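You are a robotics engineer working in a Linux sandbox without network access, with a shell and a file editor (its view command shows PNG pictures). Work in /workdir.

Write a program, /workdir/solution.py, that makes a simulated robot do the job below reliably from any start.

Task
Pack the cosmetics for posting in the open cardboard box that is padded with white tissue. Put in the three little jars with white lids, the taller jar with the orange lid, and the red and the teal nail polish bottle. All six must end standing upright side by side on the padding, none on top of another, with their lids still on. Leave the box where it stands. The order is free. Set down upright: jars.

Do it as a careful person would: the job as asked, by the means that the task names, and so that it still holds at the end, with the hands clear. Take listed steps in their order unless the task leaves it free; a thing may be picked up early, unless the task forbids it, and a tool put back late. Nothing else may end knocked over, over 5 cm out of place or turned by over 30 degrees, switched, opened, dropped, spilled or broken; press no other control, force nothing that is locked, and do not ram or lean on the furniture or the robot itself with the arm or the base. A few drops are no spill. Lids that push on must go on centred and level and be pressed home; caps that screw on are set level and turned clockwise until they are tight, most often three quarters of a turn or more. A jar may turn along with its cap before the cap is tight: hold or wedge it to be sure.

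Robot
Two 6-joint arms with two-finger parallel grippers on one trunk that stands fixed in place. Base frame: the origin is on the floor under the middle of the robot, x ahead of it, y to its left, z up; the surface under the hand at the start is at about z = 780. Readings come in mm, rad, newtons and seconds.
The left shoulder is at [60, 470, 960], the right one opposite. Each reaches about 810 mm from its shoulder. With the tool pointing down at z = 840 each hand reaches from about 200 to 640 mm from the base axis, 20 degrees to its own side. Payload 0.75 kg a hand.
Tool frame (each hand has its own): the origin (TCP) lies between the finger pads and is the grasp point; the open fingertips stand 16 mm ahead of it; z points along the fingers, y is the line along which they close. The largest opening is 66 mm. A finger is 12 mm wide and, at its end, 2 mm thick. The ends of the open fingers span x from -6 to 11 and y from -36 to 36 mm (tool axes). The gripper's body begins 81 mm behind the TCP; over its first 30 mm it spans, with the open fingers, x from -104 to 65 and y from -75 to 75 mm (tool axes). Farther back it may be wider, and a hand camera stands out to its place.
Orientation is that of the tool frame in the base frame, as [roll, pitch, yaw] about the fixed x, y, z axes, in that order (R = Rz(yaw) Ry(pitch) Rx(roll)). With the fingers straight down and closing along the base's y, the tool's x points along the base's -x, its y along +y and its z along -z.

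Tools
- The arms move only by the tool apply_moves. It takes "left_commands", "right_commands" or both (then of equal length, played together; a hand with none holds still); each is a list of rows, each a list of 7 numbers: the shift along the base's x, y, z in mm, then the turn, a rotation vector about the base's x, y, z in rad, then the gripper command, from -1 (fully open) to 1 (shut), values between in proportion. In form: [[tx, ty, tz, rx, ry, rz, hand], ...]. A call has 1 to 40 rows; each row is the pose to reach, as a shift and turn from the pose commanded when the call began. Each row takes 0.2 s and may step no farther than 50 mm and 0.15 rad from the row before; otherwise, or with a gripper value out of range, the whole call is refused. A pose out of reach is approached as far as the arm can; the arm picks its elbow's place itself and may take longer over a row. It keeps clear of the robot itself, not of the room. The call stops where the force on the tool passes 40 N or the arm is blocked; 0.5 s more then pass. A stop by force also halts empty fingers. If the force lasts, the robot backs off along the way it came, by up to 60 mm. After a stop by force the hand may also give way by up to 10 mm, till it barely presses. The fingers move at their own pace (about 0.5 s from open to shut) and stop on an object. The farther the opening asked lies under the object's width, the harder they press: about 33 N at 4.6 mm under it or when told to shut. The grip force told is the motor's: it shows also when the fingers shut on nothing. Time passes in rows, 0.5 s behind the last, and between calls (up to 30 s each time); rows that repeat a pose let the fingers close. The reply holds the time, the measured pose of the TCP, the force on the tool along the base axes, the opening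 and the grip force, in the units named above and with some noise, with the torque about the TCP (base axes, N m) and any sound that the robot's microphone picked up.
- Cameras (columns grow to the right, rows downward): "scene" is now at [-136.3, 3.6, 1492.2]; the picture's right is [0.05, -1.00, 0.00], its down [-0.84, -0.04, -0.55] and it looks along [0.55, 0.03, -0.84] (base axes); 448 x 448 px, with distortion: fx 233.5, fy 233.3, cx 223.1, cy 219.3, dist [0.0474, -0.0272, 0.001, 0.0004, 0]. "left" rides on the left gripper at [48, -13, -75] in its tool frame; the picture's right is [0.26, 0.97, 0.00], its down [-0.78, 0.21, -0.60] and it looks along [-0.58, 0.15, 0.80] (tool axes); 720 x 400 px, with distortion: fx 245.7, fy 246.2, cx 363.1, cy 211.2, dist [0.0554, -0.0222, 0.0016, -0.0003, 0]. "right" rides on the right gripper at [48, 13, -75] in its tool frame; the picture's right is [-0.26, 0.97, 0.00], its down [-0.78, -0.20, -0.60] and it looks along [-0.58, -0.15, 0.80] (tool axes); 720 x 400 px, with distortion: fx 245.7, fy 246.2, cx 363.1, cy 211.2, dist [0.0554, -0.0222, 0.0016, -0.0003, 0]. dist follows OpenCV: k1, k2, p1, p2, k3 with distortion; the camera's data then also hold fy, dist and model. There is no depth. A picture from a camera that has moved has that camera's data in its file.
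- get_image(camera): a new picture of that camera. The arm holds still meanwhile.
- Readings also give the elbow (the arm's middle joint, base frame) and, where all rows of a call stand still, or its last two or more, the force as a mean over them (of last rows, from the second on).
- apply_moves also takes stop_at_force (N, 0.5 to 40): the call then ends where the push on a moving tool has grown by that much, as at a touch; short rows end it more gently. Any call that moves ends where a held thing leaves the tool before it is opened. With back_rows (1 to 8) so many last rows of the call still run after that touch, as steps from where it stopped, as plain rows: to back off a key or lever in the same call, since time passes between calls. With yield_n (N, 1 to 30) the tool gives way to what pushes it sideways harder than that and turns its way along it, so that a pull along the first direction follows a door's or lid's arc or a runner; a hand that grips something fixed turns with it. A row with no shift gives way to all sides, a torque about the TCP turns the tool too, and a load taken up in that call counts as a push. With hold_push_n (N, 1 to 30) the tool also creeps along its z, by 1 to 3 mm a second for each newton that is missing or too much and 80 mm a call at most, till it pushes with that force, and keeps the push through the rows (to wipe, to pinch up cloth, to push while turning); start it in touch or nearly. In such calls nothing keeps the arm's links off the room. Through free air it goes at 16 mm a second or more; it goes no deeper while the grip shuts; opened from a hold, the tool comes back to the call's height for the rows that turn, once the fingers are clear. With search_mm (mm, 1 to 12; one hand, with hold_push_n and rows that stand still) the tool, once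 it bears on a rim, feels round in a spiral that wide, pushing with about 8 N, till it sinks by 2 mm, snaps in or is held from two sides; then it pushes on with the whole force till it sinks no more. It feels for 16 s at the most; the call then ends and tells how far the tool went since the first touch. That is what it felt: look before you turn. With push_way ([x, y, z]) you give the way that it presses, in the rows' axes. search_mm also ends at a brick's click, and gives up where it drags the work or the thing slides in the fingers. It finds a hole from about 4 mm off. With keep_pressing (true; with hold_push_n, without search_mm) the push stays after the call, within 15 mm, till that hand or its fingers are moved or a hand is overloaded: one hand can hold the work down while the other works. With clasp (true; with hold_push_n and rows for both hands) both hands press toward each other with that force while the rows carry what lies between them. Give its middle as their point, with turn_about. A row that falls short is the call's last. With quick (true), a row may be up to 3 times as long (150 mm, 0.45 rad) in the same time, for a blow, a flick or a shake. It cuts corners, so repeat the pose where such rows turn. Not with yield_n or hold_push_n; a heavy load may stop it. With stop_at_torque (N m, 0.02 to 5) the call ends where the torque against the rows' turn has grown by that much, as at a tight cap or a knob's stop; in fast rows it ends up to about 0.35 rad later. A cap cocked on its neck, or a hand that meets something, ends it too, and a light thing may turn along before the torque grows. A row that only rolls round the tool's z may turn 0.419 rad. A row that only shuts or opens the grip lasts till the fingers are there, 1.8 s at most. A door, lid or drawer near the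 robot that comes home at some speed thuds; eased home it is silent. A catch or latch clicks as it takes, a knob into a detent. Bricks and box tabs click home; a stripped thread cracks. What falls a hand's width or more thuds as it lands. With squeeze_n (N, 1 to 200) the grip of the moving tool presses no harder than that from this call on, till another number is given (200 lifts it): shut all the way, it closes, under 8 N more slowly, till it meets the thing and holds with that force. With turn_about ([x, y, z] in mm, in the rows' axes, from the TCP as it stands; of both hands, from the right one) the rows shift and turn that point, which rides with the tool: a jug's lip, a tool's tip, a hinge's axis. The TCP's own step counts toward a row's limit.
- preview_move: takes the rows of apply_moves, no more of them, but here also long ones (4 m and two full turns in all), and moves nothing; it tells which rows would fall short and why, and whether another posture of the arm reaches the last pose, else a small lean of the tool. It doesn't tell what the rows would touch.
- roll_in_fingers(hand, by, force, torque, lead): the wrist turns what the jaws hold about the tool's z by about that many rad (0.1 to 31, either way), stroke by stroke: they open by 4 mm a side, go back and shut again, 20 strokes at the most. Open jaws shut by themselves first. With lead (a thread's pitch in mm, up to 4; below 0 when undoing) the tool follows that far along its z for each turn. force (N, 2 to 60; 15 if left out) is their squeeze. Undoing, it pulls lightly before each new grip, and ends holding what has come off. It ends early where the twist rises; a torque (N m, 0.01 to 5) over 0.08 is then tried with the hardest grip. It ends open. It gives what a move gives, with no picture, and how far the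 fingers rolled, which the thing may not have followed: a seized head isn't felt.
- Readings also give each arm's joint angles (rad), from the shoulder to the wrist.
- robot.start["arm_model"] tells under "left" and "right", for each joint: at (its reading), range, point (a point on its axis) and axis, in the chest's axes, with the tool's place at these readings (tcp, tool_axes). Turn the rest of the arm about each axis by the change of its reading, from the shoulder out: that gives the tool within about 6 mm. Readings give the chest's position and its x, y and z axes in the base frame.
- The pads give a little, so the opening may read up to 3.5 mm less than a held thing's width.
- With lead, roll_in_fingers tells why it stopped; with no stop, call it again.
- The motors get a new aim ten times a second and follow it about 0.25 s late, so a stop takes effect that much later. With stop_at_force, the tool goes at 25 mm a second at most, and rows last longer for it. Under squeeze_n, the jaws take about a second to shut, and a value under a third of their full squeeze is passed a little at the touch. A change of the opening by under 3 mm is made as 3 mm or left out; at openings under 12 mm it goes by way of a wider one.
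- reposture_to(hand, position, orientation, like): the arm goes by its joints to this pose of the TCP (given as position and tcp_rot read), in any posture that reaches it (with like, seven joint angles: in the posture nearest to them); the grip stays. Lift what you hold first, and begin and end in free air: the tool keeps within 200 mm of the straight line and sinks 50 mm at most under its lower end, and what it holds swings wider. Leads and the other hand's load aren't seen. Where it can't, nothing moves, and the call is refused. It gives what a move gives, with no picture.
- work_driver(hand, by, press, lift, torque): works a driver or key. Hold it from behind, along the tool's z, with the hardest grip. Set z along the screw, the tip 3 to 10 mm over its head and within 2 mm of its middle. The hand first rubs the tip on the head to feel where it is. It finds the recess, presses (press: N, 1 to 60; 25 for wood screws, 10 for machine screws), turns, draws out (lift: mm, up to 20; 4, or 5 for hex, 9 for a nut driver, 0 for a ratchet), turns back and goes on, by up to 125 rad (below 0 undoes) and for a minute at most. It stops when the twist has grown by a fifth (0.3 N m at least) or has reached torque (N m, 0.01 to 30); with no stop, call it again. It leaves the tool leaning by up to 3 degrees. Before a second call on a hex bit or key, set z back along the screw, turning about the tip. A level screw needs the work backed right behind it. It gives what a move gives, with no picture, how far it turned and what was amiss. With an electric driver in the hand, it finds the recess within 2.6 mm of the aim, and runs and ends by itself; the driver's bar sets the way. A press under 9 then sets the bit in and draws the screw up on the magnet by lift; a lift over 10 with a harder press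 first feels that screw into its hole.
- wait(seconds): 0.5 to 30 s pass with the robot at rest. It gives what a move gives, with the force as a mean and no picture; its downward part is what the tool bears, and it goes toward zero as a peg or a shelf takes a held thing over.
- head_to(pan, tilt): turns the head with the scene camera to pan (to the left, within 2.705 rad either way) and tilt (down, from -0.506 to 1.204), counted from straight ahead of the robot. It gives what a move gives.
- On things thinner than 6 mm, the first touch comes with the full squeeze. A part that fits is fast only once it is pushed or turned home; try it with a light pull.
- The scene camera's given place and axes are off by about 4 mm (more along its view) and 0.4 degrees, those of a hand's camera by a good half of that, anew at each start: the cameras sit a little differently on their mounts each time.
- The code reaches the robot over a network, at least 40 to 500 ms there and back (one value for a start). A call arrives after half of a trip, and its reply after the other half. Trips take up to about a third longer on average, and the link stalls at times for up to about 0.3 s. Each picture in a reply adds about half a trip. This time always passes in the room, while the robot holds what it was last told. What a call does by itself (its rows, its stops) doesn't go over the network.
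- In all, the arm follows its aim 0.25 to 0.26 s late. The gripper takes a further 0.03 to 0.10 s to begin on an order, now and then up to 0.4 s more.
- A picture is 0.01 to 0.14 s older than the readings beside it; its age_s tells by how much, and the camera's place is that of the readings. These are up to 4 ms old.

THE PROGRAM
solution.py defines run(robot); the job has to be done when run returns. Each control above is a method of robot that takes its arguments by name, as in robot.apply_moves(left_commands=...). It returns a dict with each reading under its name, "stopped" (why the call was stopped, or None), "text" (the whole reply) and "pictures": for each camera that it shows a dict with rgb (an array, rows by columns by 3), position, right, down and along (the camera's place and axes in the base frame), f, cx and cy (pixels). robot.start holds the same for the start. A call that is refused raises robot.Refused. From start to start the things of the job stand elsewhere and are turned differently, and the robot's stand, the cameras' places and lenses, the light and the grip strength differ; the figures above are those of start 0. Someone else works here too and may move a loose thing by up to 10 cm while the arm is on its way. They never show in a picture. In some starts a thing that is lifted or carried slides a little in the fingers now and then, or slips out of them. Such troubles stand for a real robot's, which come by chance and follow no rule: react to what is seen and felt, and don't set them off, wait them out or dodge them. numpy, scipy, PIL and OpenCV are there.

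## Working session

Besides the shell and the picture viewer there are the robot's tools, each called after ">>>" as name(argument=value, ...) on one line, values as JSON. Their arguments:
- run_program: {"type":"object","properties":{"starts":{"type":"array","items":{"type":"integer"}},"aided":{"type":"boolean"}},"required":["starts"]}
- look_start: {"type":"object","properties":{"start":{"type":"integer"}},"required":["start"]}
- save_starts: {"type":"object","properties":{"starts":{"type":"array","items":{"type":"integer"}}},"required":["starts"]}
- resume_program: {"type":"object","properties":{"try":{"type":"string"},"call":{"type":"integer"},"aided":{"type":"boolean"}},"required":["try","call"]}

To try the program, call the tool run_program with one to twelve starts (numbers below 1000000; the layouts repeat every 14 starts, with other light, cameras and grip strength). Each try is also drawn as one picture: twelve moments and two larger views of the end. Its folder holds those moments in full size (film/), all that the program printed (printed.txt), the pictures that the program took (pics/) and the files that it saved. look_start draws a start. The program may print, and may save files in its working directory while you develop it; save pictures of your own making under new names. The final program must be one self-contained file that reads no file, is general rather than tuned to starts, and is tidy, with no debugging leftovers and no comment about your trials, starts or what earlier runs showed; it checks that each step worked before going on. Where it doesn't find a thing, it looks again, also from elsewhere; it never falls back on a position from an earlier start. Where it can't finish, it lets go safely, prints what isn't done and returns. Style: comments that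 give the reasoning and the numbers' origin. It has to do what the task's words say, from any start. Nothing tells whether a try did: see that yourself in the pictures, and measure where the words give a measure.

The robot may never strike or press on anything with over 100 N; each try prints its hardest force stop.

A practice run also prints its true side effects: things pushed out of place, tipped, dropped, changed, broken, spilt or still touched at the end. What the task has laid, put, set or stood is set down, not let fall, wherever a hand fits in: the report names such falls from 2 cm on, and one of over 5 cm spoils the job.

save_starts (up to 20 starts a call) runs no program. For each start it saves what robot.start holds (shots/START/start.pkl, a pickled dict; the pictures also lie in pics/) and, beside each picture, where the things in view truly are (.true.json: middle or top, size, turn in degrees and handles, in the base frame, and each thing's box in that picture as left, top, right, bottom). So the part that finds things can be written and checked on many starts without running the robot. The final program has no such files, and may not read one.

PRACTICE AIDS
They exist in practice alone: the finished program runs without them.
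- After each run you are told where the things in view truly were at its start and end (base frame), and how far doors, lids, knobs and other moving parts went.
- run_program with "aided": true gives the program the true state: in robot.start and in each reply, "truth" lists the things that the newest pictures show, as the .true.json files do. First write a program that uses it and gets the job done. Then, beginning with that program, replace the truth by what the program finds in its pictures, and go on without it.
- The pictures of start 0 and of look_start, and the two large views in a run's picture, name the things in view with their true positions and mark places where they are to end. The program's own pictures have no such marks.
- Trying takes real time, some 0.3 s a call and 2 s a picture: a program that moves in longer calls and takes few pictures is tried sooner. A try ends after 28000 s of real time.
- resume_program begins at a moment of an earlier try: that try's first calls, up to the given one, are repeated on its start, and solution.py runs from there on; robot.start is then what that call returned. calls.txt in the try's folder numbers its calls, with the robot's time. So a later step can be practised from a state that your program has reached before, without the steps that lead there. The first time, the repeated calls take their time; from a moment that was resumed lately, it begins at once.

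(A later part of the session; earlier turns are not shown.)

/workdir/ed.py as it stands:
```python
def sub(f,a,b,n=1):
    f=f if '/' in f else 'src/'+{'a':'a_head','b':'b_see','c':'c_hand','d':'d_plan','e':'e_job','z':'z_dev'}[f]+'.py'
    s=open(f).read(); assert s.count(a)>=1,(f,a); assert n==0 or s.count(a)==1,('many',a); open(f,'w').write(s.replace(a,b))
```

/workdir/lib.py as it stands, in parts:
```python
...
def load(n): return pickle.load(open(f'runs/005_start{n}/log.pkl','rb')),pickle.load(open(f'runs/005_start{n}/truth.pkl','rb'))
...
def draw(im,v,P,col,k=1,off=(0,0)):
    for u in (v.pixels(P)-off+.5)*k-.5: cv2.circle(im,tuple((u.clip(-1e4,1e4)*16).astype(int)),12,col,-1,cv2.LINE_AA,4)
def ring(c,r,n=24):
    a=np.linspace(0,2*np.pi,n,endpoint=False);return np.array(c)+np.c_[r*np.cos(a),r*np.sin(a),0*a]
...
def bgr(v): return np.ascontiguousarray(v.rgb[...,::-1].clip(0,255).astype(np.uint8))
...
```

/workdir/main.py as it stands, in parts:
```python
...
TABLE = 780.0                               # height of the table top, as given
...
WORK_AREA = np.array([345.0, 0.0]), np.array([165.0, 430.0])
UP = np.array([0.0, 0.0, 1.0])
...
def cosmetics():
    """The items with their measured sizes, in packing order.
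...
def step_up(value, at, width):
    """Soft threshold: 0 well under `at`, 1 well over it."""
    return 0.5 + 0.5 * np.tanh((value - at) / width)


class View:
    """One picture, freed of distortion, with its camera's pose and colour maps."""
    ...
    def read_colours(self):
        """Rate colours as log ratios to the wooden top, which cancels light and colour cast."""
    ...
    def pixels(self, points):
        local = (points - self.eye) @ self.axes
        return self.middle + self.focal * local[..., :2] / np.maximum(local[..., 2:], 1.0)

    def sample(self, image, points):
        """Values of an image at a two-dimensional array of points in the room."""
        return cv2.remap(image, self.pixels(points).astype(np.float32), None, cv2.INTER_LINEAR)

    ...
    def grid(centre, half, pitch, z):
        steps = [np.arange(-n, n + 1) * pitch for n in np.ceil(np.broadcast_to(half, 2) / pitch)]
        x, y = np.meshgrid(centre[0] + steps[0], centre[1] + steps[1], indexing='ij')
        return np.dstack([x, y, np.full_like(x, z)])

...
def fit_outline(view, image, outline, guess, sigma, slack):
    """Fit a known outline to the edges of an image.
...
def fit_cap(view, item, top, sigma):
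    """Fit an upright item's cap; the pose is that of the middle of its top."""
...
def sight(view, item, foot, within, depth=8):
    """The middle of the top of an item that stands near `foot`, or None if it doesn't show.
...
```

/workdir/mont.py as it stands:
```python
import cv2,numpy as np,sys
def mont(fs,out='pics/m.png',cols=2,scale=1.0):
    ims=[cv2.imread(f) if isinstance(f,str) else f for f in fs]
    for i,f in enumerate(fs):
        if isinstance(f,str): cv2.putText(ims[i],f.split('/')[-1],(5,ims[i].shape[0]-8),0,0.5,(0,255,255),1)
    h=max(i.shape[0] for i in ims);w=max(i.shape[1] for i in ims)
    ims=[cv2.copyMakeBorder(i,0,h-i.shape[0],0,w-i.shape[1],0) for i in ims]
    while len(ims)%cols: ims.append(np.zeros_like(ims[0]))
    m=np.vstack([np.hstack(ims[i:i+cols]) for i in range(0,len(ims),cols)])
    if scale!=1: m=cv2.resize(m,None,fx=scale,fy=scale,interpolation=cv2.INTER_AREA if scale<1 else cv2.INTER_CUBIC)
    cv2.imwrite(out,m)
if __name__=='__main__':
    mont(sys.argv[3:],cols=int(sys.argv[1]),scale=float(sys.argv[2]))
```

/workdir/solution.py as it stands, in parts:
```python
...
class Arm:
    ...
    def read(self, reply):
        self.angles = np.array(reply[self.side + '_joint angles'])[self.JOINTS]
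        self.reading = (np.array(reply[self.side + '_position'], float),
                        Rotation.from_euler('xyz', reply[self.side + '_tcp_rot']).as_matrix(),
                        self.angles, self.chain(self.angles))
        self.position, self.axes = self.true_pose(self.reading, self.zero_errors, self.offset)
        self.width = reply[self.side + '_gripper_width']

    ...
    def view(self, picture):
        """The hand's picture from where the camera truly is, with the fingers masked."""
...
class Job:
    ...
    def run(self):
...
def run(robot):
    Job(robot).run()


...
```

```bash
cd /workdir && cat lib.py col2.py ed.py sp2.py; ls runs | tail -30; cat runs/012_start25/log.txt | head -60 | cut -c1-260
```

```text
import glob,pickle,sys,time
src=''.join(open(f).read() for f in sorted(glob.glob('/workdir/src/[a-y]_*.py')))
open('/workdir/main.py','w').write(src)
import importlib,main
main.log=lambda *a:None
from main import *
from mont import mont
NS=[0,1,2,3,4,5,6,8,9,12,13]
def load(n): return pickle.load(open(f'runs/005_start{n}/log.pkl','rb')),pickle.load(open(f'runs/005_start{n}/truth.pkl','rb'))
def tname(it): return it.name+' cap'
def draw(im,v,P,col,k=1,off=(0,0)):
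    for u in (v.pixels(P)-off+.5)*k-.5: cv2.circle(im,tuple((u.clip(-1e4,1e4)*16).astype(int)),12,col,-1,cv2.LINE_AA,4)
def ring(c,r,n=24):
    a=np.linspace(0,2*np.pi,n,endpoint=False);return np.array(c)+np.c_[r*np.cos(a),r*np.sin(a),0*a]
def rim(box,z,half=BOX_HALF):
    c=np.array([[1,-1],[1,1],[-1,1],[-1,-1],[1,-1]])*half
    s=np.vstack([np.linspace(a,b,25) for a,b in zip(c,c[1:])]);return np.c_[box_to_base(box,s),np.full(len(s),z)]
def bgr(v): return np.ascontiguousarray(v.rgb[...,::-1].clip(0,255).astype(np.uint8))
np.set_printoptions(suppress=True,precision=1,linewidth=200)
def sview(p):
    v=View(p);v.read_colours();return v
class Fake:
    def __init__(s,n): s.start=pickle.load(open(f'shots/{n}/start.pkl','rb'))
from lib import *
import json,collections
def logs(v):
    log=np.log(v.rgb+8);grid=v.grid(*WORK_AREA,6,TABLE);seen=v.sample(log,grid)[v.sample(v.free,grid)>.99]
    wood=seen[(seen.mean(1)>np.log(70))&(seen[:,0]-seen[:,2]>.08)];wood=np.median(wood if len(wood)>20 else log.reshape(-1,3),axis=0)
    r,g,b=(log-wood).transpose(2,0,1);return np.dstack([(r+g+b)/3,r-b,g-(r+b)/2]),wood
D=collections.defaultdict(list);W=collections.defaultdict(list)
def take(v,things,kind):
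    L,wood=logs(v);W[kind].append([wood.mean(),wood[0]-wood[2]])
    for t in things:
        if 'foot_top_z' not in t or t.get('tilt',99)>5 or t['foot_top_z'][1]>880: continue
        n=t['name'];p=np.r_[t['centre'][:2],t['foot_top_z'][1]]
        if n=='hair roller': n+=' %d'%t['size'][0]
        elif not n.endswith('cap') and n not in('brush soap','gel pot'): continue
        g=v.grid(p,1,.25*t['size'][0],p[2])
        if v.sample(v.free,g).min()<.99 or not 20<v.pixels(p)[1]<v.rgb.shape[0]-20: continue
        if abs(p[1])<110 and kind=='hand': continue
        D[kind,n].append(np.median(v.sample(L,g).reshape(-1,3),0))
for n in range(60):
    st=pickle.load(open(f'shots/{n}/start.pkl','rb'));T=json.load(open(f'shots/{n}/pics/000_scene.true.json'))['things']
    take(View(st['pictures']['scene']),T,'scene')
for d in sorted(glob.glob('runs/00[89]_*')+glob.glob('runs/01[12]_*')):
    st,C=pickle.load(open(d+'/calls.pkl','rb'));k={'left':0,'right':0}
    arms={s:Arm(type('R',(),{'start':st}),s) for s in k}
    for n,a,o in C:
        if n=='apply_moves':
            for s in k: arms[s].read(o)
        if n=='get_image' and a['camera']!='scene':
            s=a['camera'];k[s]+=1
            if k[s]>3: continue
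            v=arms[s].view(o['pictures'][s]);T=[]
            for t in o['truth']:
                if 'box' in t and 'centre' in t:   # move the thing to where its box is in the picture
                    t=dict(t);c=np.array(t['centre']);b=np.array(t['box'],float);P=o['pictures'][s]
                    u=cv2.undistortPoints(np.array([[(b[:2]+b[2:])/2]]),np.array([[P['f'],0,P['cx']],[0,P['fy'],P['cy']],[0,0,1]]),np.array(P['dist']))[0,0]
                    ray=v.axes@np.r_[u,1];q=v.eye+ray*(c[2]-v.eye[2])/ray[2]
                    if np.linalg.norm(q-c)<30: t['centre']=q;T.append(t)
            take(v,T,'hand')
np.set_printoptions(precision=2)
for k in sorted(D):
    a=np.array(D[k]);print(k,len(a),'bright',np.percentile(a[:,0],[3,50,97]),'warm',np.percentile(a[:,1],[3,50,97]),'tint',np.percentile(a[:,2],[3,50,97]))
for k in W: print(k,np.percentile(np.exp(np.array(W[k])[:,0])-8,[0,50,100]),np.percentile(np.array(W[k])[:,1],[0,50,100]))
def sub(f,a,b,n=1):
    f=f if '/' in f else 'src/'+{'a':'a_head','b':'b_see','c':'c_hand','d':'d_plan','e':'e_job','z':'z_dev'}[f]+'.py'
    s=open(f).read(); assert s.count(a)>=1,(f,a); assert n==0 or s.count(a)==1,('many',a); open(f,'w').write(s.replace(a,b))
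import pickle,sys,cv2,glob
from mont import mont
ims=[]
for a in sys.argv[1:]:
    if '_' in a: st,C=pickle.load(open(glob.glob(f'runs/*{a}')[-1]+'/calls.pkl','rb'));nm=a;continue
    i=int(a)-1
    while C[i][0]!='get_image': i-=1
    cam=C[i][1]['camera'];im=C[i][2]['pictures'][cam]['rgb'][...,::-1].copy()
    im=cv2.resize(im[140:270,107:341],(540,300),interpolation=cv2.INTER_CUBIC) if cam=='scene' else im[:300,90:630].copy()
    cv2.putText(im,f'{nm} {i+1} {cam}',(5,290),0,.6,(0,255,255),1);ims.append(im)
mont(ims,cols=3)
007_start3
008_start0
008_start1
008_start10
008_start2
008_start4
008_start5
008_start6
008_start7
008_start8
008_start9
009_start0
009_start1
009_start10
009_start11
009_start2
009_start4
009_start6
009_start8
010_start1
011_start1
011_start2
011_start4
011_start6
012_start20
012_start23
012_start25
012_start27
012_start4
012_start6
[4] survey [299.9  -6.5   1.2] [('lip balm', ([298.3, 263.2, 780. ])), ('brow wax', ([258.4, 193.4, 780. ])), ('eye cream', ([494.3, 253. , 780. ])), ('red nail polish', ([ 347.6, -165.3,  780. ])), ('teal nail polish', ([ 259.8, -165.4,  780. ])), ('night cre
[6]    sight lip balm [ 8.5 -7.3 -1.1] 1.00
[6]    sight brow wax [ 8.5 -8.2 -3.7] 0.96
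[6]    sight eye cream [ 1.4 -5.4 11.7] 0.17
[6]    sight eye cream [ 16.  -14.6  -2.9] 1.00
[8]    sight lip balm [-2.4  0.3  0.9] 0.96
[8]    sight brow wax [-0.7 -1.  -0.4] 1.00
[8]    sight eye cream [7.  4.5 1.8] 1.00
[10]    sight lip balm [-1.3  1.4 -2.3] 0.98
[10]    sight brow wax [-0.6  0.5 -1.4] 0.97
[10]    sight eye cream [0. 0. 0.] 0.00
[10] calib left [-0.5  0.8 -1.   1.2  2.2  0.2] [ 0.8  6.7 -0.1] [-2.7  1.   0.3]
[12]    box view [-0.   2.7 -7.5  0.6] 1.00
[14]    box view [-0.3  0.4 -5.   0.4] 0.96
[14] calib box left [-0.7 -0.2 -0.2  1.3  1.6 -0.1] [-0.6  5.6 -0.7] [0.1 1.2]
[14]    plan risk 0.69
[14] lip balm [-44.5 -21.5 -89.9  10.4]
[17]    sight lip balm [-1.4  1.7  0.5] 1.00
[17]    top [-1.4  1.3  0.4]
[22]    pos err [-0.8 -0.7 -1. ]
[23]    width 36.20
[25]    in hand [0.4 0.3 0.3] 1.00 width 36.20 [1.0, 1.0, 0.5, 0.44]
[27]    in hand [-0.7  1.3  0.8] 0.79 width 36.20 [0.79, 0.77, 0.47, 0.44]
[27]    box [ 0.9  2.2  0.2 -0.2] 1.00
[40]    touch True [ 0.7 -1.5  0.2]
[40]    before [307.5 -55.  805.6]
[42]    opened [-0.5  1.3] 806.64 55.00
[43]    up [ 0.4 -1.8]
[44]    up [-0.6  0.5]
[45]    up [ 0.6 -1. ]
[45]    plan risk 0.55
[45] brow wax [-24.   22.8 -90.3  -7.3]
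[48]    sight brow wax [-1.5  0.4  0.4] 1.00
[48]    top [-1.3  0.   0.3]
[53]    pos err [ 0.1  0.8 -0.5]
[55]    width 38.60
[57]    in hand [-0.2  0.2  1. ] 0.79 width 38.60 [0.79, 0.42, 0.37, 0.42]
[59]    in hand [0.1 0.3 0.3] 0.90 width 38.60 [0.9, 0.9, 0.37, 0.47]
[59]    box [0.5 2.9 0.4 0.1] 1.00
[70]    touch True [ 0.  -0.3  0.1]
[70]    before [272.1 -17.3 806.4]
[72]    opened [-0.5  0.3] 806.22 57.00
[73]    up [-0.7  0.7]
[74]    up [ 0.6 -1.8]
[75]    up [ 0.7 -1.6]
[75]    plan risk 0.45
[75] eye cream [ 17.7 -22.1 -89.9  10.2]
[78]    sight eye cream [-5.4 -3.9  3.1] 0.71
[78]    top [-3.5 -1.9  1.7]
[85]    pos err [ 1.4 -0.6  0.1]
[86]    width 38.20
[86] SURPRISE the fingers did not close on the eye cream
[86]    before [493.9 250.2 810.2]
[87]    opened [-1.   0.8] 810.01 50.60
[88]    up [ 0.5 -0.4]
[89]    up [ 0.9 -1.6]
[90]    up [ 2.4 -1.6]
[93] survey [299.9  -6.5   1.2] [('lip balm', None), ('brow wax', None), ('eye cream', None), ('red nail polish', None), ('teal nail polish', ([ 259.9, -165.4,  780. ])), ('night cream', ([ 299. , -245.1,  780. ]))]
[95]    sight eye cream [  4.7  -0.5 -10.9] 1.00
[95] find eye cream [490.8 251.1] (([495.5, 248.6, 780. ]), ([0., 0., 1.]))
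```

```bash
cd /workdir && cat replay.py; python3 - <<'E'
import pickle
st,C=pickle.load(open('runs/012_start25/calls.pkl','rb'))
n,a,o=C[5]
print(n,a,type(o['truth']))
T=o['truth']
for t in (T if isinstance(T,list) else [T])[:30]: print(str(t)[:330])
E
```

```text
"""Replay a run's own solution.py on its recorded replies, collecting the hand's box views."""
import pickle,glob,sys,numpy as np,types
from multiprocessing import Pool
def replay(d):
    st,C=pickle.load(open(d+'/calls.pkl','rb'));src=open(d+'/solution.py').read()
    m=types.ModuleType('rp');sys.modules['rp']=m;exec(compile(src,'sol','exec'),m.__dict__);out=[];state={'i':0}
    class Rb:
        start=st
        class Refused(Exception):pass
        def __getattr__(s,n):
            def f(**k):
                c=C[state['i']];state['i']+=1;assert c[0]==n,(state,c[0],n);return c[2]
            return f
    fb=m.refit_box;job=m.Job(Rb())
    def spy(view,box,within):
        r=fb(view,box,within);c=C[state['i']-1];arm=job.arm
        out.append(dict(run=d[5:],i=state['i'],side=arm.side,pic=c[2]['pictures'][arm.side],truth=c[2].get('truth'),eye=view.eye,axes=view.axes,free=view.free.astype(np.uint8),box=np.array(box),within=within,fit=r,item=job.held and job.held.name,tcp=arm.position,tool=arm.axes,top=job.held and job.carried()[1],zero=arm.zero_errors,offset=arm.offset))
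        return r
    m.refit_box=spy
    try: job.run()
    except Exception as e: print(d,'ended',repr(e)[:100])
    return out
if __name__=='__main__':
    for a in sys.argv[1:]:
        with Pool(2) as P: O=sum(P.map(replay,sorted(glob.glob(f'runs/{a}_start*'))),[])
        pickle.dump(O,open(f'pics/boxviews_{a}.pkl','wb'));print(len(O))
get_image {'camera': 'left'} <class 'list'>
{'name': 'eye cream jar', 'centre': [350.0, 190.0, 798.0], 'size': [42.0, 42.0, 36.0], 'yaw': -90.0, 'tilt': 0, 'foot_top_z': [780.0, 816.0]}
{'name': 'tissue box', 'top': [301.0, -5.0, 783.0], 'size': [222.0, 108.0], 'yaw': -113.0}
{'name': 'brow wax jar', 'centre': [260.0, 190.0, 793.0], 'size': [39.0, 39.0, 26.0], 'yaw': -90.0, 'tilt': 0, 'foot_top_z': [780.0, 806.0]}
{'name': 'red nail polish bottle', 'centre': [350.0, -170.0, 809.0], 'size': [31.0, 31.0, 58.0], 'yaw': -90.0, 'tilt': 0, 'foot_top_z': [780.0, 838.0]}
{'name': 'teal nail polish bottle', 'centre': [260.0, -170.0, 809.0], 'size': [31.0, 31.0, 58.0], 'yaw': -90.0, 'tilt': 0, 'foot_top_z': [780.0, 838.0]}
{'name': 'night cream jar', 'centre': [300.0, -250.0, 822.0], 'size': [45.0, 45.0, 85.0], 'yaw': -90.0, 'tilt': 0, 'foot_top_z': [780.0, 865.0]}
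{'name': 'lip balm cap', 'centre': [300.0, 260.0, 799.0], 'size': [38.0, 38.0, 14.0], 'yaw': -90.0, 'tilt': 0, 'foot_top_z': [792.0, 806.0]}
{'name': 'eye cream cap', 'centre': [350.0, 190.0, 813.0], 'size': [44.0, 44.0, 14.0], 'yaw': -90.0, 'tilt': 0, 'foot_top_z': [806.0, 820.0]}
{'name': 'brow wax cap', 'centre': [260.0, 190.0, 803.0], 'size': [40.0, 40.0, 14.0], 'yaw': -90.0, 'tilt': 0, 'foot_top_z': [796.0, 810.0]}
{'name': 'night cream cap', 'centre': [300.0, -250.0, 862.0], 'size': [49.0, 49.0, 30.0], 'yaw': -90.0, 'tilt': 0, 'foot_top_z': [847.0, 877.0]}
{'name': 'hair roller', 'centre': [487.0, 245.0, 805.0], 'size': [40.0, 40.0, 50.0], 'yaw': -90.0, 'tilt': 0, 'foot_top_z': [780.0, 830.0]}
{'name': 'hair roller', 'centre': [495.0, 345.0, 805.0], 'size': [30.0, 30.0, 50.0], 'yaw': -90.0, 'tilt': 0, 'foot_top_z': [780.0, 830.0]}
{'name': 'hair roller', 'centre': [538.0, 185.0, 805.0], 'size': [30.0, 30.0, 50.0], 'yaw': -90.0, 'tilt': 0, 'foot_top_z': [780.0, 830.0]}
{'name': 'hair roller', 'centre': [550.0, 295.0, 805.0], 'size': [35.0, 35.0, 50.0], 'yaw': -90.0, 'tilt': 0, 'foot_top_z': [780.0, 830.0]}
{'name': 'teal nail polish cap', 'centre': [260.0, -170.0, 836.0], 'size': [18.0, 18.0, 32.0], 'yaw': -90.0, 'tilt': 0, 'foot_top_z': [820.0, 852.0]}
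{'name': 'red nail polish cap', 'centre': [350.0, -170.0, 836.0], 'size': [18.0, 18.0, 32.0], 'yaw': -90.0, 'tilt': 0, 'foot_top_z': [820.0, 852.0]}
```

```bash
cd /workdir && python3 sp2.py 012_start25 4 6 8 10 78 93
```

```text
(no output)
```

View /workdir/pics/m.png

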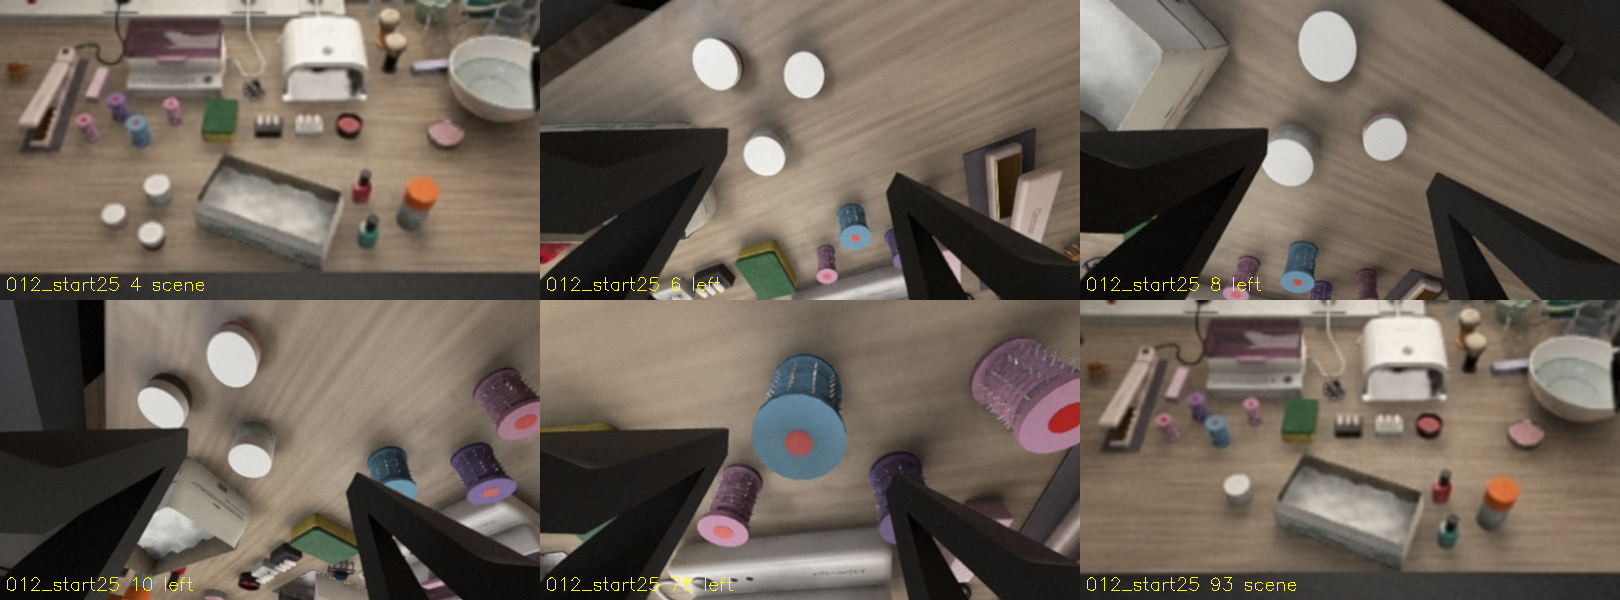

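```bash
cd /workdir && cat > replay2.py <<'E'
"""Replay a run's own solution.py on its recorded replies, collecting all sight calls."""
import pickle,glob,sys,numpy as np,types
from multiprocessing import Pool
def replay(d):
    st,C=pickle.load(open(d+'/calls.pkl','rb'));src=open(d+'/solution.py').read()
    m=types.ModuleType('rp');sys.modules['rp']=m;exec(compile(src,'sol','exec'),m.__dict__);out=[];state={'i':0}
    class Rb:
        start=st
        class Refused(Exception):pass
        def __getattr__(s,n):
            def f(**k):
                c=C[state['i']];state['i']+=1;assert c[0]==n,(state,c[0],n);return c[2]
            return f
    fb=m.sight;job=m.Job(Rb())
    def spy(view,item,foot,within,depth=8):
        r=fb(view,item,foot,within,depth);c=C[state['i']-1];arm=job.arm
        out.append(dict(run=d[5:],i=state['i'],side=arm.side,pic=c[2]['pictures'][arm.side],truth=c[2].get('truth'),eye=view.eye,axes=view.axes,free=view.free.astype(np.uint8),foot=np.array(foot),within=within,depth=depth,top=r,item=item.name,caller=sys._getframe(1).f_code.co_name))
        return r
    m.sight=spy
    try: job.run()
    except Exception as e: print(d,'ended',repr(e)[:100])
    return out
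if __name__=='__main__':
    for a in sys.argv[1:]:
        with Pool(2) as P: O=sum(P.map(replay,sorted(glob.glob(f'runs/{a}_start*'))),[])
        pickle.dump(O,open(f'pics/sights_{a}.pkl','wb'));print(len(O))
E
time python3 replay2.py 011 012
```

```text
Looking again: the lip balm has slid to the fingertips
Not sure: the red nail polish was set into the box but is not seen standing there.
Looking again: the teal nail polish came loose or was caught as it was lifted
Looking again: the brow wax came loose or was caught as it was lifted
153
Looking again: the red nail polish came loose or was caught as it was lifted
254
real	2m19.684s
user	3m51.849s
sys	0m4.807s
```

```bash
cd /workdir && cat > col3.py <<'E'
from lib import *
import collections
def logs(v):
    log=np.log(v.rgb+8);grid=v.grid(*WORK_AREA,6,TABLE);seen=v.sample(log,grid)[v.sample(v.free,grid)>.99]
    wood=seen[(seen.mean(1)>np.log(70))&(seen[:,0]-seen[:,2]>.08)];n=len(wood);wood=np.median(wood if len(wood)>20 else log.reshape(-1,3),axis=0)
    r,g,b=(log-wood).transpose(2,0,1);return np.dstack([(r+g+b)/3,r-b,g-(r+b)/2]),wood,n
IT={i.name:i for i in cosmetics()}
O=sum([pickle.load(open(f'pics/sights_{a}.pkl','rb')) for a in sys.argv[1:]],[])
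D=collections.defaultdict(list);np.set_printoptions(precision=2)
for o in O:
    it=IT[o['item']]
    if o['top'] is None: print('none',o['run'],o['i'],o['item'],o['caller']);continue
    v=View(o['pic'],o['eye'],o['axes']);v.free=o['free'].astype(np.float32);L,wood,n=logs(v)
    g=v.grid(o['top'],.5*it.cap,1.5,o['top'][2]);f=v.sample(v.free,g)>.99
    if f.sum()<5: print('hidden',o['run'],o['i'],o['item']);continue
    c=np.median(v.sample(L,g)[f],0)
    T=[t for t in o['truth'] if t['name']==it.name+' cap'];ok=bool(T) and np.linalg.norm(np.array(T[0]['centre'][:2])-o['top'][:2])<22
    D[it.colour,ok,o['caller']=='inspect'].append(np.r_[c,np.exp(wood.mean())-8,wood[0]-wood[2],n])
    if not ok: print('wrong',o['run'],o['i'],o['item'],o['caller'],c,T and T[0]['centre'],o['top'])
for k in sorted(D):
    a=np.array(D[k]);print(k,len(a),*['%s %s'%(nm,np.percentile(a[:,j],[0,5,50,95,100])) for j,nm in enumerate(['bright','warm','tint','wood','woodwarm','n'])],sep='\n    ')
E
python3 col3.py 011 012
```

```text
none 011_start1 147 red nail polish inspect
none 011_start1 180 red nail polish inspect
none 011_start1 211 red nail polish inspect
none 011_start2 198 teal nail polish inspect
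none 011_start2 200 eye cream inspect
none 011_start2 232 eye cream inspect
none 011_start2 232 teal nail polish inspect
none 011_start4 191 red nail polish inspect
none 011_start4 193 red nail polish inspect
none 011_start4 196 red nail polish examine
none 011_start4 202 red nail polish examine
none 011_start4 243 red nail polish inspect
none 011_start4 277 red nail polish inspect
none 011_start6 133 eye cream inspect
none 011_start6 135 eye cream inspect
none 012_start20 151 red nail polish inspect
none 012_start20 153 red nail polish inspect
none 012_start20 191 red nail polish inspect
none 012_start20 224 red nail polish inspect
wrong 012_start23 111 red nail polish calibrate [-0.65 -0.29 -0.02] [400.0, -220.0, 836.0] [ 406.24 -198.3   836.31]
wrong 012_start23 111 teal nail polish calibrate [-0.75 -0.27 -0.  ] [310.0, -220.0, 836.0] [ 309.66 -197.14  832.58]
none 012_start23 137 red nail polish examine
none 012_start23 137 red nail polish examine
none 012_start23 139 red nail polish examine
none 012_start23 172 teal nail polish inspect
none 012_start23 208 teal nail polish inspect
none 012_start23 210 red nail polish examine
none 012_start23 212 red nail polish examine
none 012_start23 278 red nail polish inspect
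none 012_start23 278 teal nail polish inspect
none 012_start23 280 teal nail polish inspect
wrong 012_start25 6 eye cream calibrate [ 0.13 -0.58  0.03] [350.0, 190.0, 813.0] [510.39 238.43 817.05]
wrong 012_start25 8 eye cream calibrate [ 0.23 -0.61  0.04] [350.0, 190.0, 813.0] [501.29 257.52 821.77]
none 012_start25 10 eye cream calibrate
wrong 012_start25 78 eye cream pick [-0.12 -0.6   0.09] [350.0, 190.0, 813.0] [488.97 249.11 823.11]
wrong 012_start25 95 eye cream examine [ 0.1  -0.64  0.06] [350.0, 190.0, 813.0] [495.53 248.61 809.06]
wrong 012_start25 97 eye cream examine [ 0.19 -0.66  0.07] [350.0, 190.0, 813.0] [489.68 253.49 812.68]
wrong 012_start25 116 eye cream pick [-0.13 -0.6   0.09] [350.0, 190.0, 813.0] [491.73 251.85 820.79]
wrong 012_start25 133 eye cream examine [ 0.08 -0.64  0.06] [350.0, 190.0, 813.0] [496.15 250.12 808.73]
wrong 012_start25 135 eye cream examine [ 0.18 -0.66  0.06] [350.0, 190.0, 813.0] [492.  255.1 811.9]
wrong 012_start25 138 eye cream pick [-0.12 -0.6   0.08] [350.0, 190.0, 813.0] [493.73 252.51 821.01]
wrong 012_start25 155 eye cream examine [ 0.1  -0.64  0.06] [350.0, 190.0, 813.0] [497.16 249.53 808.96]
wrong 012_start25 157 eye cream examine [ 0.18 -0.66  0.06] [350.0, 190.0, 813.0] [492.59 256.53 811.89]
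wrong 012_start25 166 eye cream pick [-0.12 -0.61  0.09] [350.0, 190.0, 813.0] [494.24 253.33 818.84]
wrong 012_start25 183 eye cream examine [ 0.11 -0.63  0.06] [350.0, 190.0, 813.0] [497.81 250.73 807.97]
wrong 012_start25 185 eye cream examine [ 0.18 -0.67  0.06] [350.0, 190.0, 813.0] [493.24 258.42 812.12]
wrong 012_start25 194 eye cream pick [-0.13 -0.62  0.08] [350.0, 190.0, 813.0] [493.95 254.7  821.07]
wrong 012_start25 211 eye cream examine [ 0.09 -0.64  0.06] [350.0, 190.0, 813.0] [496.95 251.42 808.18]
wrong 012_start25 213 eye cream examine [ 0.18 -0.67  0.06] [350.0, 190.0, 813.0] [492.77 257.18 811.8 ]
wrong 012_start25 222 eye cream pick [-0.11 -0.6   0.09] [350.0, 190.0, 813.0] [493.84 254.3  819.91]
wrong 012_start25 240 eye cream examine [ 0.11 -0.63  0.06] [350.0, 190.0, 813.0] [497.62 249.36 808.71]
wrong 012_start25 242 eye cream examine [ 0.18 -0.67  0.07] [350.0, 190.0, 813.0] [492.73 257.02 812.11]
wrong 012_start25 251 eye cream pick [-0.13 -0.6   0.08] [350.0, 190.0, 813.0] [493.91 254.65 821.22]
wrong 012_start25 267 eye cream examine [ 0.1  -0.64  0.06] [350.0, 190.0, 813.0] [497.75 250.35 808.1 ]
wrong 012_start25 269 eye cream examine [ 0.18 -0.67  0.06] [350.0, 190.0, 813.0] [493.12 257.76 811.6 ]
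wrong 012_start25 272 eye cream pick [-0.13 -0.59  0.08] [350.0, 190.0, 813.0] [494.12 254.03 821.44]
none 012_start4 223 teal nail polish inspect
none 012_start6 192 teal nail polish inspect
none 012_start6 194 teal nail polish inspect
none 012_start6 196 teal nail polish examine
none 012_start6 198 teal nail polish examine
none 012_start6 200 teal nail polish examine
none 012_start6 204 teal nail polish examine
none 012_start6 248 teal nail polish inspect
('orange', np.True_, False)
    40
    bright [-0.21 -0.19 -0.07  0.02  0.04]
    warm [0.5  0.51 0.82 0.96 0.97]
    tint [-0.1  -0.09 -0.04  0.01  0.02]
    wood [105.48 109.13 128.67 143.5  146.64]
    woodwarm [0.19 0.21 0.33 0.4  0.43]
    n [1631.   1693.45 3322.5  5153.85 5339.  ]
('orange', np.True_, True)
    12
    bright [-0.32 -0.3  -0.08  0.05  0.08]
    warm [0.47 0.49 0.9  1.18 1.2 ]
    tint [-0.09 -0.09 -0.02  0.07  0.1 ]
    wood [114.03 116.72 128.85 138.17 139.62]
    woodwarm [0.21 0.21 0.32 0.38 0.39]
    n [1974.   2070.8  2969.   3793.45 3926.  ]
('red', np.False_, False)
    1
    bright [-0.65 -0.65 -0.65 -0.65 -0.65]
    warm [-0.29 -0.29 -0.29 -0.29 -0.29]
    tint [-0.02 -0.02 -0.02 -0.02 -0.02]
    wood [142.48 142.48 142.48 142.48 142.48]
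    woodwarm [0.19 0.19 0.19 0.19 0.19]
    n [2250. 2250. 2250. 2250. 2250.]
('red', np.True_, False)
    51
    bright [-1.16 -1.11 -0.64 -0.08 -0.04]
    warm [-0.32 -0.3  -0.25 -0.21 -0.2 ]
    tint [-0.03 -0.03 -0.01  0.    0.03]
    wood [105.48 110.91 125.87 144.66 153.  ]
    woodwarm [0.16 0.19 0.31 0.39 0.43]
    n [1263.  1526.5 3331.  5080.5 5339. ]
('red', np.True_, True)
    22
    bright [-1.23 -1.23 -1.12 -0.59 -0.46]
    warm [-0.33 -0.3  -0.26 -0.23 -0.23]
    tint [-0.06 -0.05 -0.03 -0.01 -0.01]
    wood [114.03 114.3  126.64 143.85 147.15]
    woodwarm [0.21 0.26 0.32 0.36 0.37]
    n [1735.   1760.7  3381.   4089.15 4118.  ]
('teal', np.False_, False)
    1
    bright [-0.75 -0.75 -0.75 -0.75 -0.75]
    warm [-0.27 -0.27 -0.27 -0.27 -0.27]
    tint [-0. -0. -0. -0. -0.]
    wood [142.48 142.48 142.48 142.48 142.48]
    woodwarm [0.19 0.19 0.19 0.19 0.19]
    n [2250. 2250. 2250. 2250. 2250.]
('teal', np.True_, False)
    41
    bright [-1.52 -1.43 -0.91 -0.27 -0.04]
    warm [-0.32 -0.32 -0.28 -0.22 -0.16]
    tint [-0.05 -0.04 -0.02  0.01  0.03]
    wood [105.48 107.12 126.47 142.51 145.96]
    woodwarm [0.21 0.22 0.33 0.39 0.43]
    n [1664. 2262. 3591. 5149. 5339.]
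('teal', np.True_, True)
    15
    bright [-1.27 -1.27 -1.   -0.43 -0.43]
    warm [-0.32 -0.32 -0.29 -0.23 -0.22]
    tint [-0.05 -0.05 -0.03 -0.01 -0.01]
    wood [118.91 121.1  126.83 141.97 143.91]
    woodwarm [0.2  0.25 0.33 0.38 0.39]
    n [1758.  2032.4 3047.  3767.2 3959. ]
('white', np.False_, False)
    24
    bright [-0.13 -0.13  0.1   0.19  0.23]
    warm [-0.67 -0.67 -0.63 -0.59 -0.58]
    tint [0.03 0.04 0.06 0.09 0.09]
    wood [105.74 112.75 126.46 140.96 144.15]
    woodwarm [0.23 0.24 0.25 0.27 0.27]
    n [ 508.    511.45  877.5  1972.35 2539.  ]
('white', np.True_, False)
    122
    bright [0.35 0.39 0.55 0.64 0.72]
    warm [-0.32 -0.25 -0.23 -0.16 -0.13]
    tint [-0.02 -0.02 -0.01  0.    0.01]
    wood [ 88.31 104.02 125.59 139.49 157.85]
    woodwarm [0.13 0.2  0.27 0.33 0.33]
    n [1478.   1727.45 2523.   5392.95 5824.  ]
('white', np.True_, True)
    40
    bright [0.16 0.32 0.45 0.52 0.55]
    warm [-0.29 -0.26 -0.24 -0.2  -0.16]
    tint [-0.02 -0.01 -0.01  0.01  0.01]
    wood [114.03 114.74 128.09 147.5  155.85]
    woodwarm [0.2  0.21 0.32 0.38 0.4 ]
    n [1704.   1808.15 3022.   4121.1  4981.  ]
```

```bash
cd /workdir && cat > sv.py <<'E'
from lib import *
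IT={i.name:i for i in cosmetics()}
O=sum([pickle.load(open(f'pics/sights_{a}.pkl','rb')) for a in ('011','012')],[])
ims=[]
for o in O:
    it=IT[o['item']]
    if o['top'] is None and o['caller']=='inspect':
        v=View(o['pic'],o['eye'],o['axes']);top=o['foot']+it.height*UP
        c=v.pixels(top-15*UP).astype(int);K=3;R=44
        im=cv2.copyMakeBorder(bgr(v),R,R,R,R,0);fr=cv2.copyMakeBorder(o['free'],R,R,R,R,0)
        im=im[c[1]:c[1]+2*R,c[0]:c[0]+2*R];fr=fr[c[1]:c[1]+2*R,c[0]:c[0]+2*R]
        if im.shape[:2]!=(2*R,2*R): print('out',o['run'],o['i'],c);continue
        im=im.copy();im[fr==0,1]+=40
        im=cv2.resize(im,None,fx=K,fy=K,interpolation=cv2.INTER_CUBIC)
        draw(im,v,ring(top,it.cap,12),(0,255,255),K,c-R)
        cv2.putText(im,f"{o['run'][1:]} {o['i']} {it.name[:4]}",(3,12),0,.45,(0,255,255),1);ims.append(im)
mont(ims,cols=6)
E
python3 sv.py
```

```text
out 011_start1 147 [404 -35]
out 011_start1 180 [405 -38]
out 011_start1 211 [394 -41]
out 011_start2 198 [424 -32]
out 011_start2 232 [415 -43]
out 011_start4 193 [331 -34]
out 011_start6 133 [325 -66]
```

View /workdir/pics/m.png

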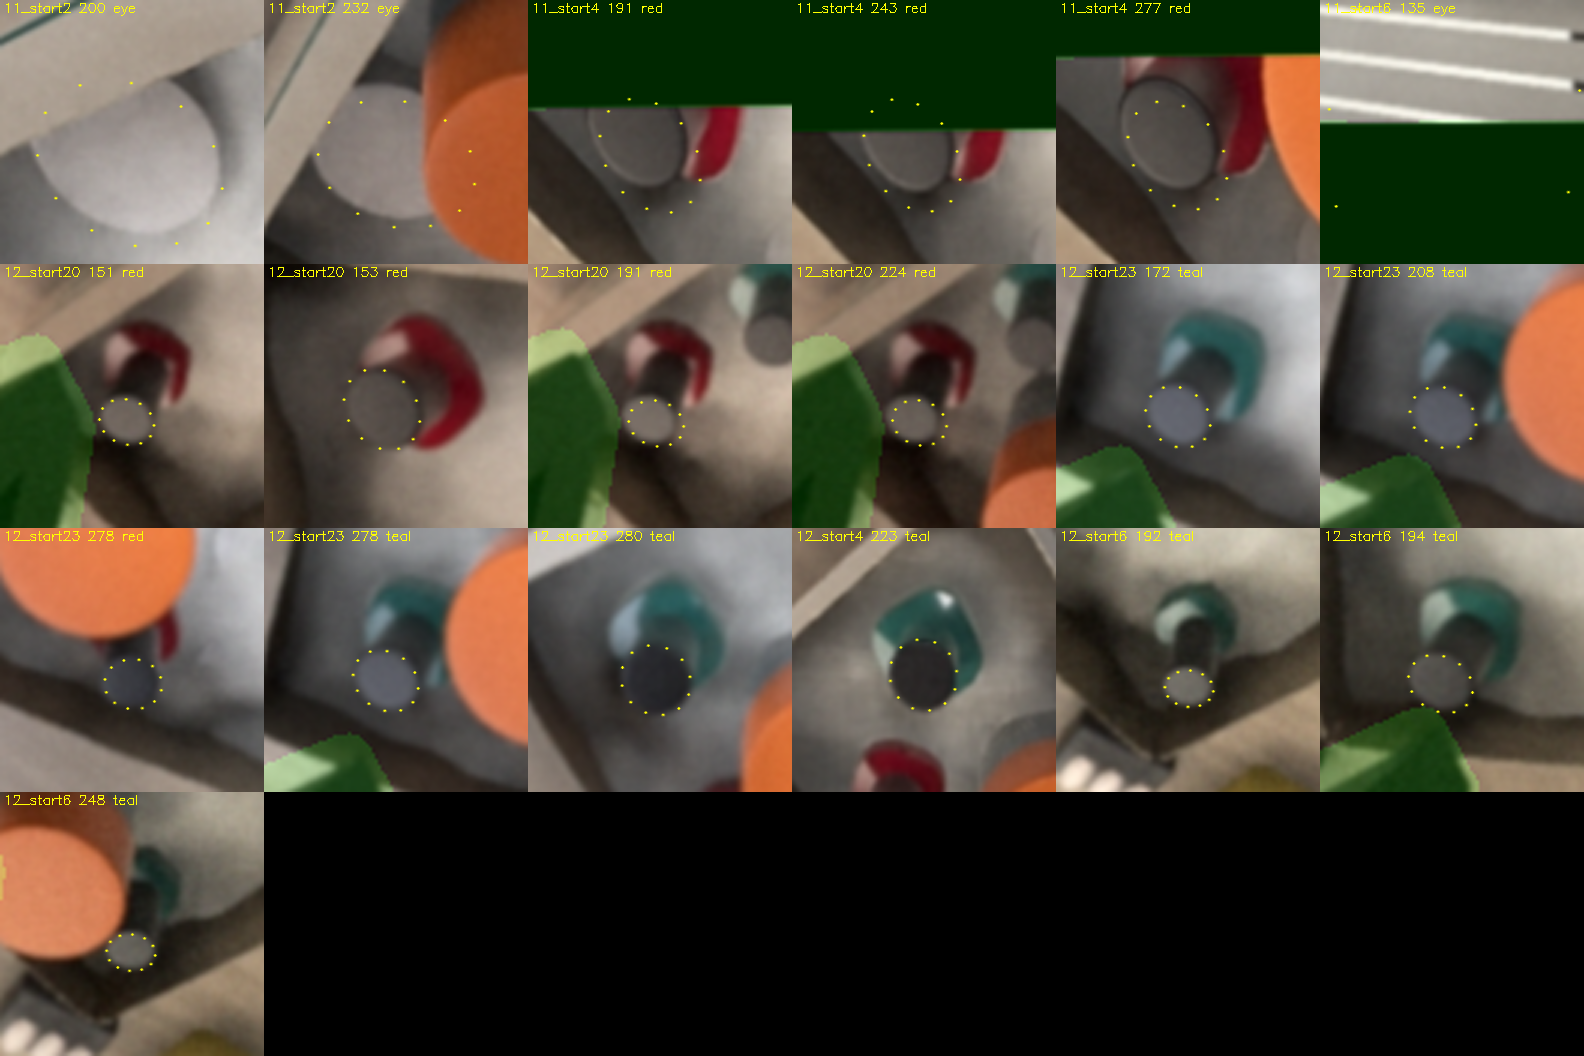

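```bash
cd /workdir && cp -r src exp/v4_src && python3 - <<'E'
from ed import sub
sub('b',"""        neutral = step_up(-warm, 0.1, 0.06) * step_up(warm, -0.5, 0.1)
        self.colour = {
            'pale': neutral * step_up(bright, -0.55, 0.15),
            'white': step_up(bright - warm, 0.3, 0.2) * step_up(-warm, 0.05, 0.06),
""","""        neutral = step_up(-warm, 0.08, 0.06) * step_up(warm, -0.45, 0.08) * step_up(-abs(tint), -0.1, 0.04)
        self.colour = {
            'pale': neutral * step_up(bright, -0.55, 0.15),
            'white': neutral * step_up(bright, 0.1, 0.15),
""")
sub('b',"""            points[facing, 2] -= item.height - item.neck
        return points, np.cross(UP, outward), np.ones(len(points))

    return fit_outline(view, view.cap_image[item.colour], outline, [*top, 0, 0], sigma, 0.2)
""","""            points[facing, 2] -= item.height - item.neck
        # A bottle's glossy cap may mirror the lamp, and then its top is lighter than what is behind it.
        return points, np.cross(UP, outward), 1.0 * (facing | (not item.bottle))

    return fit_outline(view, view.cap_image[item.colour], outline, [*top, 0, 0], sigma, 0.2)


def colour_share(view, item, top):
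    \"\"\"How much of an upright jar's lid, or of a bottle's shoulder, shows the item's colour.\"\"\"
    radius, z = (item.body, top[2] - item.height + item.neck) if item.bottle else (0.6 * item.cap, top[2])
    grid = view.grid(top, radius, radius / 8, z)
    free = view.sample(view.free, grid)
    share = (view.sample(view.colour[item.colour], grid) * free).sum() / (free.sum() + 1)
    return share * (3 if item.bottle else 1)         # the cap and the glints cover most of a shoulder
""")
E
cat > t14.py <<'E'
from lib import *
import collections
from multiprocessing import Pool
IT={i.name:i for i in cosmetics()}
O=sum([pickle.load(open(f'pics/sights_{a}.pkl','rb')) for a in ('011','012')],[])
def f(k):
    o=O[k];it=IT[o['item']];v=View(o['pic'],o['eye'],o['axes']);v.free=o['free'].astype(np.float32);v.read_colours()
    top=sight(v,it,o['foot'],o['within'],o['depth'])
    return top,None if top is None else colour_share(v,it,top)
with Pool(2) as P: R=P.map(f,range(len(O)))
D=collections.defaultdict(list)
for o,(top,cs) in zip(O,R):
    it=IT[o['item']];T=[t for t in o['truth'] if t['name']==it.name+' cap']
    if top is None: 
        if 'start25' not in o['run']: print('none',o['run'],o['i'],o['item'],o['caller'],o['top'] is None)
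        continue
    ok=bool(T) and np.linalg.norm(np.array(T[0]['centre'][:2])-top[:2])<26
    D[it.colour,bool(ok),o['caller']=='inspect'].append(cs)
    if o['top'] is None: print('new',o['run'],o['i'],o['item'],o['caller'],top-o['foot']-it.height*UP,'%.2f'%cs,ok)
    elif np.linalg.norm(top-o['top'])>1.5: print('changed',o['run'],o['i'],o['item'],o['caller'],o['top']-o['foot']-it.height*UP,top-o['foot']-it.height*UP,'%.2f'%cs,ok)
np.set_printoptions(precision=2)
for k in sorted(D): print(k,len(D[k]),np.percentile(D[k],[0,5,50,95,100]))
E
time python3 t14.py
```

```text
none 011_start1 147 red nail polish inspect True
changed 011_start1 149 red nail polish inspect [1.2 0.3 0.5] [ 0.8  0.9 -2. ] 0.96 True
none 011_start1 180 red nail polish inspect True
none 011_start1 211 red nail polish inspect True
none 011_start2 198 teal nail polish inspect True
new 011_start2 200 eye cream inspect [-1.4 -4.8  0.3] 0.79 True
none 011_start2 232 eye cream inspect True
none 011_start2 232 teal nail polish inspect True
new 011_start4 191 red nail polish inspect [-1.3 -4.4 -1.1] 0.65 True
none 011_start4 193 red nail polish inspect True
new 011_start4 196 red nail polish examine [-1.4  1.5 -3.5] 0.62 True
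new 011_start4 202 red nail polish examine [-0.  -0.3 -2.8] 0.78 True
new 011_start4 243 red nail polish inspect [-1.3 -3.2 -1.4] 0.65 True
new 011_start4 277 red nail polish inspect [-0.8 -3.5 -2.4] 0.68 True
changed 011_start6 6 eye cream calibrate [16.4 -7.3 -0. ] [18.  -7.9 -3.5] 0.98 True
none 011_start6 133 eye cream inspect True
none 011_start6 135 eye cream inspect True
changed 012_start20 115 teal nail polish calibrate [ 1.7  4.7 -0.9] [ 3.4  5.4 -5.3] 1.39 True
new 012_start20 151 red nail polish inspect [ 0.9  0.2 -2.8] 0.61 True
new 012_start20 153 red nail polish inspect [-0.7  0.4 -0.9] 0.87 True
new 012_start20 191 red nail polish inspect [ 1.6 -2.2 -2.5] 0.59 True
new 012_start20 224 red nail polish inspect [ 2.  -2.1 -2.9] 0.58 True
changed 012_start23 115 teal nail polish calibrate [-0.8  2.6 -1.7] [ 0.1  2.9 -4.1] 1.35 True
none 012_start23 137 red nail polish examine True
none 012_start23 137 red nail polish examine True
none 012_start23 139 red nail polish examine True
new 012_start23 172 teal nail polish inspect [ 0.4 -0.3 -3.5] 1.05 True
new 012_start23 208 teal nail polish inspect [ 0.1  0.2 -2.7] 0.69 True
none 012_start23 210 red nail polish examine True
none 012_start23 212 red nail polish examine True
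none 012_start23 278 red nail polish inspect True
new 012_start23 278 teal nail polish inspect [-0.1  0.4 -2.2] 0.67 True
new 012_start23 280 teal nail polish inspect [ 0.2 -0.1 -0.3] 0.94 True
changed 012_start25 6 eye cream calibrate [ 16.  -14.6  -2.9] [  7.1 -11.8   7.1] 0.05 False
none 012_start4 223 teal nail polish inspect True
changed 012_start6 122 teal nail polish calibrate [-1.6  2.9  4.5] [ 2.7  4.1 -5.6] 1.27 True
new 012_start6 192 teal nail polish inspect [ 0.5 -0.1 -1.9] 0.59 True
new 012_start6 194 teal nail polish inspect [ 0.7  0.3 -3.2] 0.99 True
none 012_start6 196 teal nail polish examine True
changed 012_start6 196 teal nail polish examine [-4.9 -5.1 -1.6] [ 8.8  4.  -3.7] 0.89 True
new 012_start6 198 teal nail polish examine [ 3.3  1.9 -1.6] 1.02 True
new 012_start6 200 teal nail polish examine [ 1.8 -3.  -1.2] 1.15 True
new 012_start6 204 teal nail polish examine [ 3.9  1.8 -4.1] 0.74 True
new 012_start6 248 teal nail polish inspect [ 0.4 -0.3 -1.8] 0.49 True
('orange', True, False) 40 [0.19 0.26 0.81 0.96 0.96]
('orange', True, True) 12 [0.15 0.18 0.91 0.99 0.99]
('red', True, False) 54 [0.19 0.31 1.13 1.28 1.41]
('red', True, True) 29 [0.45 0.58 0.84 1.12 1.21]
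('teal', True, False) 45 [0.59 0.76 1.13 1.39 1.43]
('teal', True, True) 22 [0.49 0.52 1.05 1.38 1.42]
('white', False, False) 24 [0.   0.   0.02 0.05 0.06]
('white', True, False) 122 [0.75 0.91 0.97 0.98 0.98]
('white', True, True) 41 [0.6  0.79 0.96 0.97 0.97]
real	0m14.923s
user	0m17.870s
sys	0m2.855s
```

```bash
cd /workdir && python3 - <<'E'
from ed import sub
sub('b',"""def fit_cap(view, item, top, sigma):
    \"\"\"Fit an upright item's cap; the pose is that of the middle of its top.\"\"\"
""","""def fit_cap(view, item, top, sigma, far_sign=1):
    \"\"\"Fit an upright item's cap; the pose is that of the middle of its top.\"\"\"
""")
sub('b',"""        # A bottle's glossy cap may mirror the lamp, and then its top is lighter than what is behind it.
        return points, np.cross(UP, outward), 1.0 * (facing | (not item.bottle))
""","""        return points, np.cross(UP, outward), np.where(facing, 1, far_sign)
""")
sub('b',"""    for xy in places:
        pose, share = fit_cap(view, item, np.r_[xy, foot[2] + item.height], [3, 3, depth, 0, 0])
        log('   sight', item.name, pose[:3] - foot - item.height * UP, round(share, 2))
        if share > 0.6:
            return pose[:3]
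    return None
""","""    # A bottle's cap may mirror the lamp, and then its top can be lighter than what is behind it.
    for far_sign in (1, 0) if item.bottle else (1,):
        for xy in places:
            pose, share = fit_cap(view, item, np.r_[xy, foot[2] + item.height], [3, 3, depth, 0, 0], far_sign)
            log('   sight', item.name, pose[:3] - foot - item.height * UP, round(share, 2), round(colour_share(view, item, pose[:3]), 2))
            if share > 0.6 and colour_share(view, item, pose[:3]) > 0.3:
                return pose[:3]
    return None
""")
sub('b',"step_up(warm, 0.6, 0.2) * step_up(tint + 0.25 * warm, 0.0, 0.1)","step_up(warm, 0.35, 0.15) * step_up(tint + 0.25 * warm, -0.03, 0.07)")
sub('b',"step_up(-tint - 0.25 * warm, 0.0, 0.1)","step_up(-tint - 0.25 * warm, 0.03, 0.07)")
E
cat > col4.py <<'E'
from lib import *
IT={i.name:i for i in cosmetics()}
O=sum([pickle.load(open(f'pics/sights_{a}.pkl','rb')) for a in ('011','012')],[])
L=[]
for o in O:
    it=IT[o['item']]
    if o['top'] is None or it.colour=='white': continue
    v=View(o['pic'],o['eye'],o['axes']);v.free=o['free'].astype(np.float32);v.read_colours()
    L.append((colour_share(v,it,o['top']),o,v,it))
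L.sort(key=lambda x:x[0]);ims=[]
for cs,o,v,it in L[:12]:
    top=o['top'];c=v.pixels(top-15*UP).astype(int);K=2;R=66
    im=np.hstack([cv2.copyMakeBorder(x,R,R,R,R,0)[max(c[1],0):max(c[1],0)+2*R,c[0]:c[0]+2*R] for x in (bgr(v),np.dstack([(v.colour[it.colour]*255).astype(np.uint8)]*3))])
    im=cv2.resize(im,None,fx=K,fy=K,interpolation=cv2.INTER_CUBIC)
    draw(im,v,ring(top,it.cap,12),(0,255,255),K,c-R)
    cv2.putText(im,f"{o['run'][1:]} {o['i']} {it.name[:4]} {o['caller']} {cs:.2f}",(3,12),0,.45,(0,255,255),1);ims.append(im)
mont(ims,cols=3)
E
python3 col4.py
```

```text
bash:  6559 Killed                     python3 col4.py
```

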